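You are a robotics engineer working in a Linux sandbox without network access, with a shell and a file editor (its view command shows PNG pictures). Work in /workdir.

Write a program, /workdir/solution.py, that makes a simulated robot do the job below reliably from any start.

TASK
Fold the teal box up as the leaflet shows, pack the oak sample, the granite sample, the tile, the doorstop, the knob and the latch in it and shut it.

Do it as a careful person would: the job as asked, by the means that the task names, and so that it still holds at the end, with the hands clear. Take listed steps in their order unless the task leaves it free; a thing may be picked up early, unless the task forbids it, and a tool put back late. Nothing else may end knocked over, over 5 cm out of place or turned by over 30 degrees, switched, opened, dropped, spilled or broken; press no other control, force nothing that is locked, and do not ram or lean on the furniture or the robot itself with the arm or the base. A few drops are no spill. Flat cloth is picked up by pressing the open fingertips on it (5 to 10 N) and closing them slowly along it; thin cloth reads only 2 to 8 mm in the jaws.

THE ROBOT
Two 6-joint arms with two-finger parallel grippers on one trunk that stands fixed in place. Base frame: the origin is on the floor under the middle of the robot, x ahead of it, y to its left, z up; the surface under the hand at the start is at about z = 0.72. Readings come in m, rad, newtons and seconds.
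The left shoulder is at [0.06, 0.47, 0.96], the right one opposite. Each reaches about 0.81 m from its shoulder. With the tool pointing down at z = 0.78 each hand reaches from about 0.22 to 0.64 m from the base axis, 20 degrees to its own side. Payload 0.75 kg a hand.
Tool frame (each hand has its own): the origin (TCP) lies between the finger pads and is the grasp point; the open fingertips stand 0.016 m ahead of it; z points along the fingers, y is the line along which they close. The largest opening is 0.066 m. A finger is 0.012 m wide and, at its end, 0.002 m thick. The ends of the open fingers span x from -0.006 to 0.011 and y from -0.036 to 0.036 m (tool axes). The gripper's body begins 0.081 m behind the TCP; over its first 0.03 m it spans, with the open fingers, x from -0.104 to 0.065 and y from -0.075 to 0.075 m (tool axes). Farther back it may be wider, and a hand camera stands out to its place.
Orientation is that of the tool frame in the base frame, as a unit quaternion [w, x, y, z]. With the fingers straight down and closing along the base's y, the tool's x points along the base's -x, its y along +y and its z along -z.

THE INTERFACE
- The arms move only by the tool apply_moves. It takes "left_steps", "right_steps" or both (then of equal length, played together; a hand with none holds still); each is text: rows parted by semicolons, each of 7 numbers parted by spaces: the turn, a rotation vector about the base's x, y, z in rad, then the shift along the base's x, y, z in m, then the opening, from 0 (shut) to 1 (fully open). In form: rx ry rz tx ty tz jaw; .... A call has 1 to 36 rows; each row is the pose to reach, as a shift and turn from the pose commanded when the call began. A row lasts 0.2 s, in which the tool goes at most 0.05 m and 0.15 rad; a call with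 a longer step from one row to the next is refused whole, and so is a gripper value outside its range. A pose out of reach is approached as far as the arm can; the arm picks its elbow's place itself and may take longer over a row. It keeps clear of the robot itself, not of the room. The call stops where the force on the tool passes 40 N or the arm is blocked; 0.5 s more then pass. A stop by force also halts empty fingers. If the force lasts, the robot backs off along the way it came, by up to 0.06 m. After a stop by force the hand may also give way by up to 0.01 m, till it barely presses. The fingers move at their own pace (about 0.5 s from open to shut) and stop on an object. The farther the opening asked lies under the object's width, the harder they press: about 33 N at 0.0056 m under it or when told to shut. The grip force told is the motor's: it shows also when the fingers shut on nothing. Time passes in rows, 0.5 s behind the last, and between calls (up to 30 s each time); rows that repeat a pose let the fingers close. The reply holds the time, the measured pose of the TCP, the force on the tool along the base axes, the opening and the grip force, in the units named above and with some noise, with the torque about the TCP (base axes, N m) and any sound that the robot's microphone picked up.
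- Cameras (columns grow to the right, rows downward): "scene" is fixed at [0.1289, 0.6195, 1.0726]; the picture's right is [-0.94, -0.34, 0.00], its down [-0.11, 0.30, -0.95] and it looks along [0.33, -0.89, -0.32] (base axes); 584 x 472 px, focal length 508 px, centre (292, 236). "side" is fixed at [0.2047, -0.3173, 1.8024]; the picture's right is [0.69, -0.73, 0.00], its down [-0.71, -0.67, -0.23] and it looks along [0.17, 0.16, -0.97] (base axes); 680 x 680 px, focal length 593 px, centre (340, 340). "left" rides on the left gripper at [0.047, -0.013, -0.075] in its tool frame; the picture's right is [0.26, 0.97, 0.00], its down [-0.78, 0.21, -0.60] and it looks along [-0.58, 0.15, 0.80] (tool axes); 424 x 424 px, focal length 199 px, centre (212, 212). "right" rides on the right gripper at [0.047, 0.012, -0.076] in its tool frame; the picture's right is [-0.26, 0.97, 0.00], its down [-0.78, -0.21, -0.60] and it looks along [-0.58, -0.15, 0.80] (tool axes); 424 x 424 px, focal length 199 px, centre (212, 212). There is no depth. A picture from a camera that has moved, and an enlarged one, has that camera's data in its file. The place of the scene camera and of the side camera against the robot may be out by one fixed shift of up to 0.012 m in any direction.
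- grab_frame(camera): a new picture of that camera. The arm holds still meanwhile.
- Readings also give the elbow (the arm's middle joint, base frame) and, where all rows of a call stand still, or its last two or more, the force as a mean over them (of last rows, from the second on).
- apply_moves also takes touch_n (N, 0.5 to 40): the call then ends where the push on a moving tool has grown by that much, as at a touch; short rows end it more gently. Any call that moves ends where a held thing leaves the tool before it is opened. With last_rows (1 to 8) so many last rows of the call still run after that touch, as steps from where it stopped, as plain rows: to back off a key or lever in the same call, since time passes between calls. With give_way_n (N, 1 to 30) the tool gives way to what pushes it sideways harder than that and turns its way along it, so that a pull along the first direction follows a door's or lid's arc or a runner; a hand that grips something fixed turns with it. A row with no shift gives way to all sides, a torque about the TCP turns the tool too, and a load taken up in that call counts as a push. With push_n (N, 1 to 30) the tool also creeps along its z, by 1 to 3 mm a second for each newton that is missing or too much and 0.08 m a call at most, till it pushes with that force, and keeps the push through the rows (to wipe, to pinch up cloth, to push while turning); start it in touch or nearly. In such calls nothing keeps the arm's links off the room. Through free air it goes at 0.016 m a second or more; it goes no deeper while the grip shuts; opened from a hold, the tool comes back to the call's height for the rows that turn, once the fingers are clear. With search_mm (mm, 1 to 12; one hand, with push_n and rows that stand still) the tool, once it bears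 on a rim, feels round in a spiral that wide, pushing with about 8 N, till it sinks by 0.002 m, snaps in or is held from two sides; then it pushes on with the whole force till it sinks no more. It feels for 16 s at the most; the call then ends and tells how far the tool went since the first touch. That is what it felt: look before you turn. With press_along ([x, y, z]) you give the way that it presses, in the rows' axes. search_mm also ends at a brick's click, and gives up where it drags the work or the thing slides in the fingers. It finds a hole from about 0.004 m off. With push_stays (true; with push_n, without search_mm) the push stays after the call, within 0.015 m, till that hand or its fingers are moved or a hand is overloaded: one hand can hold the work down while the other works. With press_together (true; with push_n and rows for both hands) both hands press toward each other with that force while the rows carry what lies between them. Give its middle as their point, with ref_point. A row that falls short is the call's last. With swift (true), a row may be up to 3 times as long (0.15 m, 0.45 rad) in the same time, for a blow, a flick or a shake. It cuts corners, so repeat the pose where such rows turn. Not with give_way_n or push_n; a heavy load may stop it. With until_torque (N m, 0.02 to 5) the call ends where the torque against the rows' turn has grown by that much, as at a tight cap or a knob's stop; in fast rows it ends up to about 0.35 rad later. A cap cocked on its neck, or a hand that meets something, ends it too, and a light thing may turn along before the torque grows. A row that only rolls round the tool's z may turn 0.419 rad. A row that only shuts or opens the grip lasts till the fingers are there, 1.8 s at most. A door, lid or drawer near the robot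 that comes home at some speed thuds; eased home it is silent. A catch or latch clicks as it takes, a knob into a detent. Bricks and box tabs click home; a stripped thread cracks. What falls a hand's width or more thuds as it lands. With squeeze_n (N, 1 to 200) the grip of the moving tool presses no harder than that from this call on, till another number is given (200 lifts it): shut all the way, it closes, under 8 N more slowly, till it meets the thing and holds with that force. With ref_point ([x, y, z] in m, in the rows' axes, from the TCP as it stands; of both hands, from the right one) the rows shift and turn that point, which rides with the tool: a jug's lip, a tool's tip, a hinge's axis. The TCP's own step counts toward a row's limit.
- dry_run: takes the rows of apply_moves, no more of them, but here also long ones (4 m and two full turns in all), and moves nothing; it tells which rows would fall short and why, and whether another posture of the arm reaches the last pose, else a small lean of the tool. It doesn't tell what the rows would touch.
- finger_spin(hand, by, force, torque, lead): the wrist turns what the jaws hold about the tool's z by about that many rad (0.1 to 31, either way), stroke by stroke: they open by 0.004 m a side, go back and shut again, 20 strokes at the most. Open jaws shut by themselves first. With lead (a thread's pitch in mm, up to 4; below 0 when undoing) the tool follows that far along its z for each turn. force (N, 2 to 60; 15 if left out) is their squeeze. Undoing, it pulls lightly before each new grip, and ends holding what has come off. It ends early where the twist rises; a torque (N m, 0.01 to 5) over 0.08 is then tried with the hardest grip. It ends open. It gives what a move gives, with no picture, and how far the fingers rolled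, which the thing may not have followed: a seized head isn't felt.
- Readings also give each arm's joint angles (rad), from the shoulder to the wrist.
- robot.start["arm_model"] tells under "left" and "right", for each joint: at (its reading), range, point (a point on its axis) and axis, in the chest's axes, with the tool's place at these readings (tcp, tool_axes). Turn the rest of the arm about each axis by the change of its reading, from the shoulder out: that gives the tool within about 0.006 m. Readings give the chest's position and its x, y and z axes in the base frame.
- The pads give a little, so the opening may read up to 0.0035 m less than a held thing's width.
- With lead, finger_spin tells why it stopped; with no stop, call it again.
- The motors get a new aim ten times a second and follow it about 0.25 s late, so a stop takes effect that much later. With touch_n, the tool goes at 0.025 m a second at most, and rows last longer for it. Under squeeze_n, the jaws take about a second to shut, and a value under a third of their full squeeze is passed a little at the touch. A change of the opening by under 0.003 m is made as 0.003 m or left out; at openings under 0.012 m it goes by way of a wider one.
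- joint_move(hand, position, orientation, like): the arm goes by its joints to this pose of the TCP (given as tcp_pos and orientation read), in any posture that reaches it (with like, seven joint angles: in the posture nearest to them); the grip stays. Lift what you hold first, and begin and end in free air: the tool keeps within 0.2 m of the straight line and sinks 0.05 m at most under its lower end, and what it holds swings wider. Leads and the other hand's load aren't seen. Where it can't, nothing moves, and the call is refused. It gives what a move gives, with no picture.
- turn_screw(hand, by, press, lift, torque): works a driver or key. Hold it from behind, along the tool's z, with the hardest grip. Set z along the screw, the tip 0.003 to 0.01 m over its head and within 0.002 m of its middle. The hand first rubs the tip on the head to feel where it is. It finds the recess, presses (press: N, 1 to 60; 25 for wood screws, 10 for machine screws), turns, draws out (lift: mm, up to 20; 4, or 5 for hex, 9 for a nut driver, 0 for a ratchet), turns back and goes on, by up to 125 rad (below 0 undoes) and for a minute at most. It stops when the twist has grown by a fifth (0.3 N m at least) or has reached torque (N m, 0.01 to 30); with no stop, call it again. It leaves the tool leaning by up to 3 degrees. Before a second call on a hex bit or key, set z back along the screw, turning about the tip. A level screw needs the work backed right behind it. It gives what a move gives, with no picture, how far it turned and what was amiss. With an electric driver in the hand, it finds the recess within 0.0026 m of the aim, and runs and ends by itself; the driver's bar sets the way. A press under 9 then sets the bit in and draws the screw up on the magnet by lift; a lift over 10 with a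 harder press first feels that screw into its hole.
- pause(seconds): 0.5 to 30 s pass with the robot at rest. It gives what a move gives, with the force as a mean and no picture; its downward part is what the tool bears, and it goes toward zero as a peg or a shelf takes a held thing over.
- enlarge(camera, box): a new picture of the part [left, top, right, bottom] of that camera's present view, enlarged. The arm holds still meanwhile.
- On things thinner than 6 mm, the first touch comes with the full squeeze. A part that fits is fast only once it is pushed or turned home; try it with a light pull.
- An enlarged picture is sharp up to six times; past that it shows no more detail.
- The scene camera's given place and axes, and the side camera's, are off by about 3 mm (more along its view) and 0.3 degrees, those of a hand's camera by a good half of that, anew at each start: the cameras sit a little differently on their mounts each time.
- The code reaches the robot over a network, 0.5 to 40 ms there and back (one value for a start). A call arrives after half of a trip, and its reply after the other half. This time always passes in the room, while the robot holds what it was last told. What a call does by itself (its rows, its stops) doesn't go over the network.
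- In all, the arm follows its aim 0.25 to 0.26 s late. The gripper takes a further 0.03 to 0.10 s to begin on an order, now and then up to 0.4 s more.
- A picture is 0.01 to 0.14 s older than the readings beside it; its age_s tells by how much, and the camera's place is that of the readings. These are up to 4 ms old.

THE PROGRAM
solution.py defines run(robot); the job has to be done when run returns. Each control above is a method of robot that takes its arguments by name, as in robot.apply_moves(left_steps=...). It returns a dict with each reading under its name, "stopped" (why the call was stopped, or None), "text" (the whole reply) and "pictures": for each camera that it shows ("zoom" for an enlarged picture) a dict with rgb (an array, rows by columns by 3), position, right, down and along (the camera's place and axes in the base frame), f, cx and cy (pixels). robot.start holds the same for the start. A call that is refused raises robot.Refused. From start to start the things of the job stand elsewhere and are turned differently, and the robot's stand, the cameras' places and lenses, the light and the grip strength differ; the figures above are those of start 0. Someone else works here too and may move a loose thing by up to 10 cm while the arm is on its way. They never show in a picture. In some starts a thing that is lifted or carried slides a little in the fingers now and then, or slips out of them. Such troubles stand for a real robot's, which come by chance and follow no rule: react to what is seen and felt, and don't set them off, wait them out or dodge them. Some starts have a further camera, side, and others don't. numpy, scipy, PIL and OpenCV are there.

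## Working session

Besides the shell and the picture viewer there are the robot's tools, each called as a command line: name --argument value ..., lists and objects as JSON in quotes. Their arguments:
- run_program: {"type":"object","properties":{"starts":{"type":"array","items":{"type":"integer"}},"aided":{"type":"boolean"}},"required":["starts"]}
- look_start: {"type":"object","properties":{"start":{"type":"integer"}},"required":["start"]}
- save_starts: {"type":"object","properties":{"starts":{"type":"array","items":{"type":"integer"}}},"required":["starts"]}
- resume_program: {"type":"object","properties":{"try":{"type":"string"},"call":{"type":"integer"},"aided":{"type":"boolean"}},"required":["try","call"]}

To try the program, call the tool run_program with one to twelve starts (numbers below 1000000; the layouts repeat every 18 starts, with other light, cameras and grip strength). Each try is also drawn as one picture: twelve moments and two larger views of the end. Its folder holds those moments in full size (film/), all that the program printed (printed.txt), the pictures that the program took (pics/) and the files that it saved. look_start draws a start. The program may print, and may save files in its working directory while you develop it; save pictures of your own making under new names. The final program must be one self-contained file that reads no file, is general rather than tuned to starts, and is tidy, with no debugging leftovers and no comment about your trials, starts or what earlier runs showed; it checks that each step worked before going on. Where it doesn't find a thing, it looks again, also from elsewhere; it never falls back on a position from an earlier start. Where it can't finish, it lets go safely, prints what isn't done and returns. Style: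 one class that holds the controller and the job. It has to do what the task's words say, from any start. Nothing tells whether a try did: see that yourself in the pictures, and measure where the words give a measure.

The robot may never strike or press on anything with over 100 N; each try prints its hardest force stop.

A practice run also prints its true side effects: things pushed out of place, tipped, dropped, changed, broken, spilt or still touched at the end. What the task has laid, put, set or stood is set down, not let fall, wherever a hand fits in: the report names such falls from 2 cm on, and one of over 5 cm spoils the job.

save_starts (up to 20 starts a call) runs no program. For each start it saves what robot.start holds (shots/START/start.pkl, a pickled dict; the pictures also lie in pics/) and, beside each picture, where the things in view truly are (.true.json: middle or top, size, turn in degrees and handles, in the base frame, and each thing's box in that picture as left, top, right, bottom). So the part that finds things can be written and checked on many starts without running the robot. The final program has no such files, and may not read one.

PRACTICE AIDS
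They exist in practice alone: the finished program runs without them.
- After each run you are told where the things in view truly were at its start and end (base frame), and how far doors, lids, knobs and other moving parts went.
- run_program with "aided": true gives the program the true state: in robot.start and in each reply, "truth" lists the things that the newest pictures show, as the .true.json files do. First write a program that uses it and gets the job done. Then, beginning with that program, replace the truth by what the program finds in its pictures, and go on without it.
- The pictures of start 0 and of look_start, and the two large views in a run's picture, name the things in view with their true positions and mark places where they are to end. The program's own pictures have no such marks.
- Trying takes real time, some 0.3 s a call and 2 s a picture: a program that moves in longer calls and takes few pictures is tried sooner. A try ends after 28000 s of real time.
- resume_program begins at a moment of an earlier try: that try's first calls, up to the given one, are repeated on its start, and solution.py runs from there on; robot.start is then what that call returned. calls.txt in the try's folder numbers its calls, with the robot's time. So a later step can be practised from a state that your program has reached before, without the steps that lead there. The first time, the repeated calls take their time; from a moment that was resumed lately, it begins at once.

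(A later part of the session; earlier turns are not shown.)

```bash
cd /workdir/dev && ./mk final && cp ../solution.py final_d.py && wc ../solution.py && grep -nE "truth|pickle|open\(|import |start [0-9]|run [0-9]" ../solution.py; sed -n 1,420p ../solution.py
```

```text
  2073  12931 106776 ../solution.py
6:import collections
7:import contextlib
8:import itertools
9:from types import SimpleNamespace
11:import cv2
12:import numpy as np
13:from scipy.spatial import cKDTree
14:from scipy.spatial.transform import Rotation
"""Folds the teal mailer box as its leaflet shows, packs the six things in it and shuts it.

A model of the card blank is fitted to the hand cameras' pictures after every step. The bends that it shows
decide what is done next, so that a step which has not worked is done again.
"""
import collections
import contextlib
import itertools
from types import SimpleNamespace

import cv2
import numpy as np
from scipy.spatial import cKDTree
from scipy.spatial.transform import Rotation

# Lengths are in mm and angles in degrees; joint angles alone are in radians.
HANDS = ('left', 'right')
TABLE = 720.0
OPEN = 65.9
BASE = np.eye(4)
MOST_TRIES = 10


def vec(*values):
    return np.array(values, float)


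def shift(x=0.0, y=0.0, z=0.0):
    frame = np.eye(4)
    frame[:3, 3] = x, y, z
    return frame


def spin(rotvec):
    frame = np.eye(4)
    frame[:3, :3] = Rotation.from_rotvec(rotvec).as_matrix()
    return frame


def turn(axis, degrees):
    """Turn about 'x', 'y' or 'z'; an array of angles gives an array of frames."""
    angle = np.radians(degrees)
    i, j = {'x': (1, 2), 'y': (2, 0), 'z': (0, 1)}[axis]
    frame = np.zeros(np.shape(angle) + (4, 4)) + np.eye(4)
    frame[..., i, i] = frame[..., j, j] = np.cos(angle)
    frame[..., j, i] = np.sin(angle)
    frame[..., i, j] = -np.sin(angle)
    return frame


def inverse(frame):
    return np.linalg.inv(frame)


def apply(frame, points):
    origin = frame[..., None, :3, 3] if np.ndim(points) > 1 else frame[..., :3, 3]
    return points @ np.swapaxes(frame[..., :3, :3], -1, -2) + origin


def turn_between(a, b):
    return Rotation.from_matrix(b[:3, :3] @ a[:3, :3].T).as_rotvec()


def gap(a, b):
    """Distance and angle between two frames."""
    return np.linalg.norm(b[:3, 3] - a[:3, 3]), np.degrees(np.linalg.norm(turn_between(a, b)))


def blend(a, b, share):
    frame = spin(share * turn_between(a, b)) @ a
    frame[:3, 3] = a[:3, 3] + share * (b[:3, 3] - a[:3, 3])
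    return frame


def sweep(first, last, step=10.0):
    return np.linspace(first, last, int(np.ceil(abs(last - first) / step)) + 1)


def grid_of(*ranges):
    return np.array(list(itertools.product(*ranges)), float)


def on_table(pose):
    """Frame of a place (x, y, yaw) on the table, or of an array of them."""
    pose = np.asarray(pose, float)
    frame = turn('z', pose[..., 2])
    frame[..., :2, 3] = pose[..., :2]
    frame[..., 2, 3] = TABLE
    return frame


# ---------------------------------------------------------------- the arms
# A hand's frame has the tool's axes and lies midway between the fingertips.
SHOULDER = {'left': vec(60, 470, 960), 'right': vec(60, -470, 960)}
JOINT_SIGN = {'left': vec(-1, 1, 1, -1, 1, -1), 'right': np.ones(6)}
JOINT_AXES = 'zyyzyz'
LINKS = ((0, 0, 0), (59.5, 0, 300), (0, 0, 300), (0, 0, 0), (0, 0, 0), (0, 0, 199.8))
JOINT_LOW = vec(-3.05, -1.81, 0.35, -3.05, -1.83, -3.05)
JOINT_HIGH = vec(3.05, 1.22, 3.10, 3.05, 2.19, 3.05)
JOINT_STIFFNESS = vec(150, 300, 230, 25, 170, 15) * 1000  # N mm per rad
TIPS = shift(2, 0, 15)
DOWN = turn('y', 180)
ROLLS = (np.eye(4), turn('z', 180))
HAND_HULL = np.array(
    [(x, y, -65) for x in (-28, 28) for y in (-45, 45)]
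    + [(x, y, z) for x in (-66, 63) for y in (-75, 75) for z in (-96, -126)]
    + [(-110, y, z) for y in (-30, 30) for z in (-100, -160)]
    + [(x, y, z) for x in (-35, 35) for y in (-35, 35) for z in (-155, -185, -215)], float)
OPEN_HULL = np.r_[HAND_HULL, [(0, side * (38 + 0.36 * back), -back) for side in (-1, 1) for back in (25, 45, 65, 85)]]
PLATE_FRONT, PLATE_TOP = 180.0, 833.0
NEAREST_LEAFLET = 540.0  # the hands keep short of this till the leaflet has been seen


def hand_gap(frames, width, points):
    """For each hand frame, how far the nearest of these points stays from the hand and from what its jaws close on."""
    x, y, z = np.moveaxis(apply(inverse(frames), points), -1, 0)
    y, back = np.abs(y), -z
    finger = np.maximum.reduce([np.abs(x) - 7 - 0.31 * back, y - width / 2 - 2 - 0.36 * back, z, back - 96])
    rail = np.maximum.reduce([np.abs(x) - 65, y - 75, 96 - back, back - 128])
    wrist = np.maximum.reduce([np.abs(x + 25) - 85, y - 35, 96 - back, back - 240])
    return np.minimum(finger, np.minimum(rail, wrist)).min(-1)


def chain(hand, q):
    """Frames of the six joints and, last, of the hand."""
    frame, frames = shift(*SHOULDER[hand]), []
    for axis, angle, link in zip(JOINT_AXES, np.moveaxis(np.degrees(q), -1, 0), LINKS):
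        frame = frame @ turn(axis, angle)
        frames.append(frame)
        frame = frame @ shift(*link)
    return np.array(frames + [frame @ TIPS])


def forward(hand, q):
    return chain(hand, q)[-1]


def backward(hand, frames):
    """Joint angles for hand frames, in both postures of the wrist (first axis)."""
    wrist = (frames @ inverse(shift(*LINKS[5]) @ TIPS))[..., :3, 3] - SHOULDER[hand]
    out, up = np.hypot(wrist[..., 0], wrist[..., 1]), wrist[..., 2]
    upper, lower, crook = np.hypot(59.5, 300), 300.0, np.arctan2(59.5, 300)
    bend = np.arccos(np.clip((out ** 2 + up ** 2 - upper ** 2 - lower ** 2) / (2 * upper * lower), -1, 1))
    q1 = np.arctan2(wrist[..., 1], wrist[..., 0])
    q2 = np.arctan2(out, up) - np.arctan2(lower * np.sin(bend), upper + lower * np.cos(bend)) - crook
    q3 = bend + crook
    m = turn('y', -np.degrees(q2 + q3)) @ turn('z', -np.degrees(q1)) @ frames
    q4, q6 = np.arctan2(m[..., 1, 2], m[..., 0, 2]), np.arctan2(m[..., 2, 1], -m[..., 2, 0])
    q5 = np.arccos(np.clip(m[..., 2, 2], -1, 1))
    return np.stack([np.stack([q1, q2, q3, q4, q5, q6], -1),
                     np.stack([q1, q2, q3, q4 - np.copysign(np.pi, q4), -q5, q6 - np.copysign(np.pi, q6)], -1)])


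def follow(hand, frame, like):
    """Joint angles for a frame near the posture `like`, with the wrist bent the same way."""
    return like + (backward(hand, frame)[int(like[4] < 0)] - like + np.pi) % (2 * np.pi) - np.pi


def joint_rates(hand, q):
    """For each joint, how the fingertips shift and the hand turns with it."""
    frames = chain(hand, q)
    axes = np.array([frame[:3, 'xyz'.index(axis)] for frame, axis in zip(frames, JOINT_AXES)])
    return np.c_[np.cross(axes, frames[6, :3, 3] - frames[:6, :3, 3]), axes]


def lowest(hand, q):
    frame = forward(hand, q)
    return min(frame[2, 3], apply(frame, HAND_HULL)[:, 2].min()) - TABLE


def lift(hand, q, height):
    """Postures by which a hand goes about straight up, till no part of it is lower than this over the table."""
    path = [q]
    while len(path) < 14 and lowest(hand, q) < height:
        rates = joint_rates(hand, q) * vec(1, 1, 1, 150, 150, 150)
        q = q + np.linalg.solve(rates @ rates.T + 500 * np.eye(6), rates[:, 2] * 22)
        path.append(q := np.clip(q, JOINT_LOW + 0.04, JOINT_HIGH - 0.04))


# ---------------------------------------------------------------- the box
# Its frame lies on the table under the middle of the floor; y points to the front wall.
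CARD = 3.0


def make_panels():
    """Each panel's parent, its hinge (x outward, z up) and its outline, all in the flat blank."""
    def whole(half):
        return half + [(-x, y) for x, y in half[::-1]]

    def hinge(x, y, heading):
        return shift(x, y, CARD / 2) @ turn('z', heading)

    panels = {
        'floor': (None, np.eye(4), whole([(96.5, -101.5), (96.5, 101.5)])),
        'front': ('floor', hinge(0, 101.5, 90), whole([(96.5, 101.5), (98, 107), (98, 150.5)])),
        'rim': ('front', hinge(0, 150.5, 90), whole([(93.8, 150.5), (93.8, 157.3)])),
        'inner': ('rim', hinge(0, 157.3, 90),
                  whole([(93.8, 157.3), (91, 203.5), (71, 203.5), (69, 206.3), (38, 206.3), (36, 203.5)])),
        'back': ('floor', hinge(0, -101.5, -90), whole([(96.3, -151), (96.3, -101.5)])),
        'lid': ('back', hinge(0, -151, -90), whole([(92.5, -344), (92.5, -151)])),
        'tuck': ('lid', hinge(0, -343, -90), whole([(75.5, -385), (86, -343)]))}
    for mark, k in (('+', 1), ('-', -1)):
        def half(outline):
            return [(k * x, y) for x, y in outline[::k]]
        panels['side' + mark] = ('floor', hinge(k * 96.5, 0, 90 - 90 * k),
                                 half([(96.5, -99), (145.5, -99), (145.5, 99), (96.5, 99)]))
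        panels['front ear' + mark] = ('side' + mark, hinge(k * 122, 98.2, 90),
                                      half([(100, 98.2), (143.7, 98.2), (143.7, 136.5), (134.5, 157), (100, 157)]))
        panels['back ear' + mark] = ('side' + mark, hinge(k * 122, -98.2, -90),
                                     half([(100, -155), (134.3, -155), (143.5, -135.5), (143.5, -98.2), (100, -98.2)]))
        panels['wing' + mark] = ('lid', hinge(k * 91, -255, 90 - 90 * k),
                                 half([(91, -337.5), (133, -321.5), (133, -202), (122, -181), (114, -170.5),
                                       (107, -164), (100, -160), (91, -157.5)]))
    return {name: SimpleNamespace(parent=parent, hinge=frame, unhinge=inverse(frame), outline=np.array(outline, float))
            for name, (parent, frame, outline) in panels.items()}


PANELS = make_panels()
EARS = ('front ear-', 'back ear-', 'front ear+', 'back ear+')
SIDES, WINGS = ('side-', 'side+'), ('wing+', 'wing-')
TIPPED = 15.0  # an ear that stands this far off the table can be held by its edges
RAISED = 14.0  # a wall that stands this far off the table can be held by its faces
HANDLE = 33.0  # how far from its hinge a side wall is held to slide the box
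LOCKED = {'front': 89.5, 'rim': 81, 'inner': 98, 'side+': 89, 'side-': 89}
SHUT = {'back': 90, 'lid': 92, 'tuck': 87, 'wing+': 88, 'wing-': 88}
# Rolling the front wall in: the outer fingertip's y and z, the hand's lean, its opening and its push.
ROLLING = ((190, 35, 55, 50, 0), (125, 33, 55, 50, 0), (105.5, 39.3, 55, 50, (0, -3, 0)), (105.5, 39.3, 35, 47, (0, -2, -2)),
           (105.5, 39.3, 15, 47, 4), (105, 28, 10, 44, 5), (105, 20, 4, 39, 5), (104, 15, -4, 29, 3), (103.5, 15, -3, 20, 0),
           (103, 17, 2, 10, 0))
# Swinging the lid over: the bends of the back wall and the lid, where the fingertip pushes, and from which angle.
SWINGING = ((8, 0, 215, 50), (8, 0, 165, 50), (25, 0, 165, 50), (50, 0, 165, 55), (70, 0, 165, 60), (90, 0, 165, 65),
            (90, 20, 165, 65), (90, 37, 165, 65), (90, 54, 165, 65), (90, 60, 165, 65), (90, 66, 165, 66))
# Tucking in: the lid's bend (beyond its rest, and at least), the fingertip's place on it, the lean, and the gap.
FORK = 45.0
FORKING = ((0, 0, 182, 35, 40), (1, 0, 182, 35, 1), (3, 0, 146, 35, 1), (0, 75, 144, 35, 1), (0, 81, 144, 35, 1),
           (0, 82, 150, 20, 1), (0, 86, 160, 0, 1), (0, 90, 165, -5, 1))


def folded(bends):
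    """For each panel, the frame that takes its flat outline to where these bends put it."""
    frames = {}
    for name, panel in PANELS.items():
        own = panel.hinge @ turn('y', -bends.get(name, 0.0)) @ panel.unhinge
        frames[name] = frames[panel.parent] @ own if panel.parent else own
    return frames


def crease(name, bends):
    """Frame of a panel's hinge, fixed to its parent."""
    return folded(bends)[PANELS[name].parent] @ PANELS[name].hinge


def facing(hinge, angle, out, along=0.0, off=0.0):
    """Hand that points at a hinge from `angle`, its tips `out` from it and `off` to the outer side."""
    return hinge @ turn('y', -angle) @ shift(out, along, -off) @ turn('y', -90) @ turn('z', 90)


def along_outline(outline, step, height):
    edges = [np.linspace(a, b, int(np.linalg.norm(b - a) / step) + 1, endpoint=False)
             for a, b in zip(outline, np.roll(outline, -1, 0))]
    return np.insert(np.concatenate(edges), 2, height, axis=1)


def rim_points(bends, step=20.0):
    """Points all round every panel, in the box's frame."""
    return np.concatenate([apply(frame, along_outline(PANELS[name].outline, step, CARD / 2))
                           for name, frame in folded(bends).items()])


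# ---------------------------------------------------------------- the things to pack
def oblong(length, width, middle=0.0):
    return np.array([(middle + x * length / 2, y * width / 2) for x, y in ((-1, -1), (1, -1), (1, 1), (-1, 1))])


def disc(diameter):
    angles = np.radians(np.arange(0, 360, 20))
    return diameter / 2 * np.c_[np.cos(angles), np.sin(angles)]


def kind(outline, height, width, slots, hold=0.0, ends=(), domed=False, squeeze=25):
    """A thing's grips are its turn in the hand, its width there, and how far askew the jaws may come to it."""
    round_ = len(outline) > 4
    grips = [(0, width, np.arange(0, 360, 20))] if round_ \
        else [(about, width, vec(0, 14, 26, -14, -26)) for about in (0, 180)] + [(about, 60, vec(0)) for about in ends]
    return SimpleNamespace(outline=outline, height=height, slots=slots, hold=hold, round=round_, grips=grips,
                           domed=domed, squeeze=squeeze, radius=np.linalg.norm(outline, axis=1).max())


BLOCK = kind(oblong(60, 42), 18, 42, ((-50, 44), (-50, -56), (50, 44)), ends=(90, 270))
KINDS = {'oak sample': BLOCK, 'granite sample': BLOCK, 'tile': BLOCK,
         'doorstop': kind(disc(44), 22, 44, ((52, -62),), domed=True), 'knob': kind(disc(32), 22, 32, ((52, -14),), squeeze=10),
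         'latch': kind(oblong(69, 44), 20, 20, ((0, -6),), hold=-8.0)}
LEANS = vec(0, 10, 20, 30, 40, 50, 54)
DEPTHS = vec(0, 1, 2, 3.5, 4.5, 5.5, -4)  # how far past a thing's middle the hand goes at each lean
HOVER = 70.0


def stowed(name, spots):
    """Whether a thing at these spots of the box lies in the tray, clear of where the lid's flaps come down."""
    x, y, _ = np.moveaxis(apply(on_table(spots), np.insert(KINDS[name].outline, 2, 0, 1)), -1, 0)
    return np.all((np.abs(x) < 85) & (y < 85) & (y > -105), axis=-1)


# ---------------------------------------------------------------- seeing the box
NAMES = list(PANELS)
MAP_CORNER, MAP_SCALE = vec(-150, -390), 2


def make_maps():
    """A picture of each panel in the flat blank."""
    maps = np.zeros((len(PANELS), 600 * MAP_SCALE, 300 * MAP_SCALE), np.uint8)
    for picture, panel in zip(maps, PANELS.values()):
        cv2.fillPoly(picture, [np.round((panel.outline - MAP_CORNER) * MAP_SCALE).astype(np.int32)], 1)
    return maps > 0


MAPS = make_maps()


def on_panel(index, points):
    cells = np.clip((points - MAP_CORNER) * MAP_SCALE + 0.5, 0, vec(*MAPS.shape[:0:-1]) - 1).astype(int)
    return MAPS[index, cells[..., 1], cells[..., 0]]


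def make_edges(step=5.0):
    """Points round every panel: their panel, the way out of it, and whether the card is cut there or creased."""
    rows = []
    for index, (name, panel) in enumerate(PANELS.items()):
        joined = [i for i, other in enumerate(NAMES) if other == panel.parent or PANELS[other].parent == name]
        for a, b in zip(panel.outline, np.roll(panel.outline, -1, 0)):
            length = np.linalg.norm(b - a)
            out, count = vec(b[1] - a[1], a[0] - b[0]) / length, round(length / step)
            for share in (np.arange(count) + 0.5) / max(count, 1):
                point = a + share * (b - a)
                rows.append((index, (*point, CARD / 2), (*out, 0), not on_panel(joined, point + 1.2 * out).any()))
    return SimpleNamespace(**dict(zip(('panel', 'point', 'out', 'cut'), map(np.array, zip(*rows)))))


def carries(name, other):
    return other is not None and (name == other or carries(name, PANELS[other].parent))


EDGES = make_edges()
CARRIES = np.array([[carries(name, other) for name in NAMES] for other in NAMES])


def make_view(picture, hand, q):
    """A hand camera's picture, with where it shows teal card (1), wood (-1) or something else (0)."""
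    image = cv2.GaussianBlur(picture['rgb'].astype(np.float32), (0, 0), 0.6)
    red, green, blue = cv2.split(image)
    teal = (green - red) / (green + red + 20)
    wood = ((red - blue) / (red + blue + 20) > 0.13) & (red > 55)
    camera = np.eye(4)
    camera[:3] = np.c_[picture['right'], picture['down'], picture['along'], np.multiply(picture['position'], 1000)]
    return SimpleNamespace(hand=hand, q=q, image=image, teal=teal, tint=green - red,
                           shows=((teal > 0.11) & (green > 35)).astype(np.float32) - wood,
                           mount=inverse(forward(hand, q)) @ camera, camera=camera,
                           f=picture['f'], centre=vec(picture['cx'], picture['cy']) - 0.5)


def set_camera(view, errors):
    """Place a view's camera by its arm's errors: six joint offsets, then the mount's shift and turn."""
    view.camera = forward(view.hand, view.q + errors[:6]) @ view.mount @ shift(*errors[6:9]) @ spin(errors[9:])


def project(view, points):
    local = apply(inverse(view.camera), points)
    return view.centre + view.f * local[..., :2] / np.maximum(local[..., 2:], 1)


def sight(view, pixels):
    """Directions in which pixels look."""
    return np.insert((pixels - view.centre) / view.f, 2, 1, axis=-1) @ view.camera[:3, :3].T


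def on_level(view, pixels, height=0.0):
    """Where pixels look at a level this high over the table."""
    rays = sight(view, pixels)
    return view.camera[:3, 3] + rays * (TABLE + height - view.camera[2, 3]) / np.minimum(rays[..., 2:], -1e-3)


def pick(image, pixels):
    """Values of an image at rows of pixels; zero outside it."""
    pixels = np.clip(pixels, -9, 9999).astype(np.float32)
    return cv2.remap(image, pixels[..., 0], pixels[..., 1], cv2.INTER_LINEAR)


def panel_frames(place, bends):
    return on_table(place) @ np.array(list(folded(bends).values()))


def pierce(frames, eye, rays):
    """For each panel, how many ray lengths from the eye it is met."""
    start, rays = apply(inverse(frames), eye)[:, None], rays @ frames[:, :3, :3]
    reach = (CARD / 2 - start[..., 2]) / (rays[..., 2] + 1e-9)
    met = on_panel(np.arange(len(frames))[:, None], start[..., :2] + reach[..., None] * rays[..., :2])
    return np.where(met & (reach > 0), reach, np.inf)


def teal_edges(view, frames, inside=True):
    """Where teal should end in a view: at the box's outline and, with `inside`, at the cut edges before it."""
    eye, turns = view.camera[:3, 3], frames[EDGES.panel, :3, :3]
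    points = np.einsum('nij,nj->ni', turns, EDGES.point) + frames[EDGES.panel, :3, 3]
    out, up = np.einsum('nij,nj->ni', turns, EDGES.out), turns[..., 2]
    toward = (eye - points) / np.linalg.norm(eye - points, axis=1, keepdims=True)
    facing_us = (up * toward).sum(1)
    points = points + CARD / 2 * np.sign(facing_us)[:, None] * up
    pixels = project(view, points)
    along = project(view, points + np.cross(up, out)) - pixels
    scale = np.linalg.norm(along, axis=1) + 1e-9
    normals = along[:, ::-1] * (1, -1) / scale[:, None]
    normals *= np.sign(((project(view, points + out) - pixels) * normals).sum(1))[:, None]
    hiding = pierce(frames, eye, points - eye)
    hiding[EDGES.panel, np.arange(len(points))] = np.inf
    seen = (hiding.min(0) > 0.98) & (np.abs(facing_us) > 0.08) \
        & np.all((pixels > 3) & (pixels < vec(*view.teal.shape[::-1]) - 4), axis=1)
    outline = np.isinf(pierce(frames, eye, sight(view, pixels + (2 + 2 * scale[:, None]) * normals)).min(0))
    lined = EDGES.cut & (CARD * scale * (out * toward).sum(1) > 0.6)
    keep = seen & (outline | inside & lined)
```

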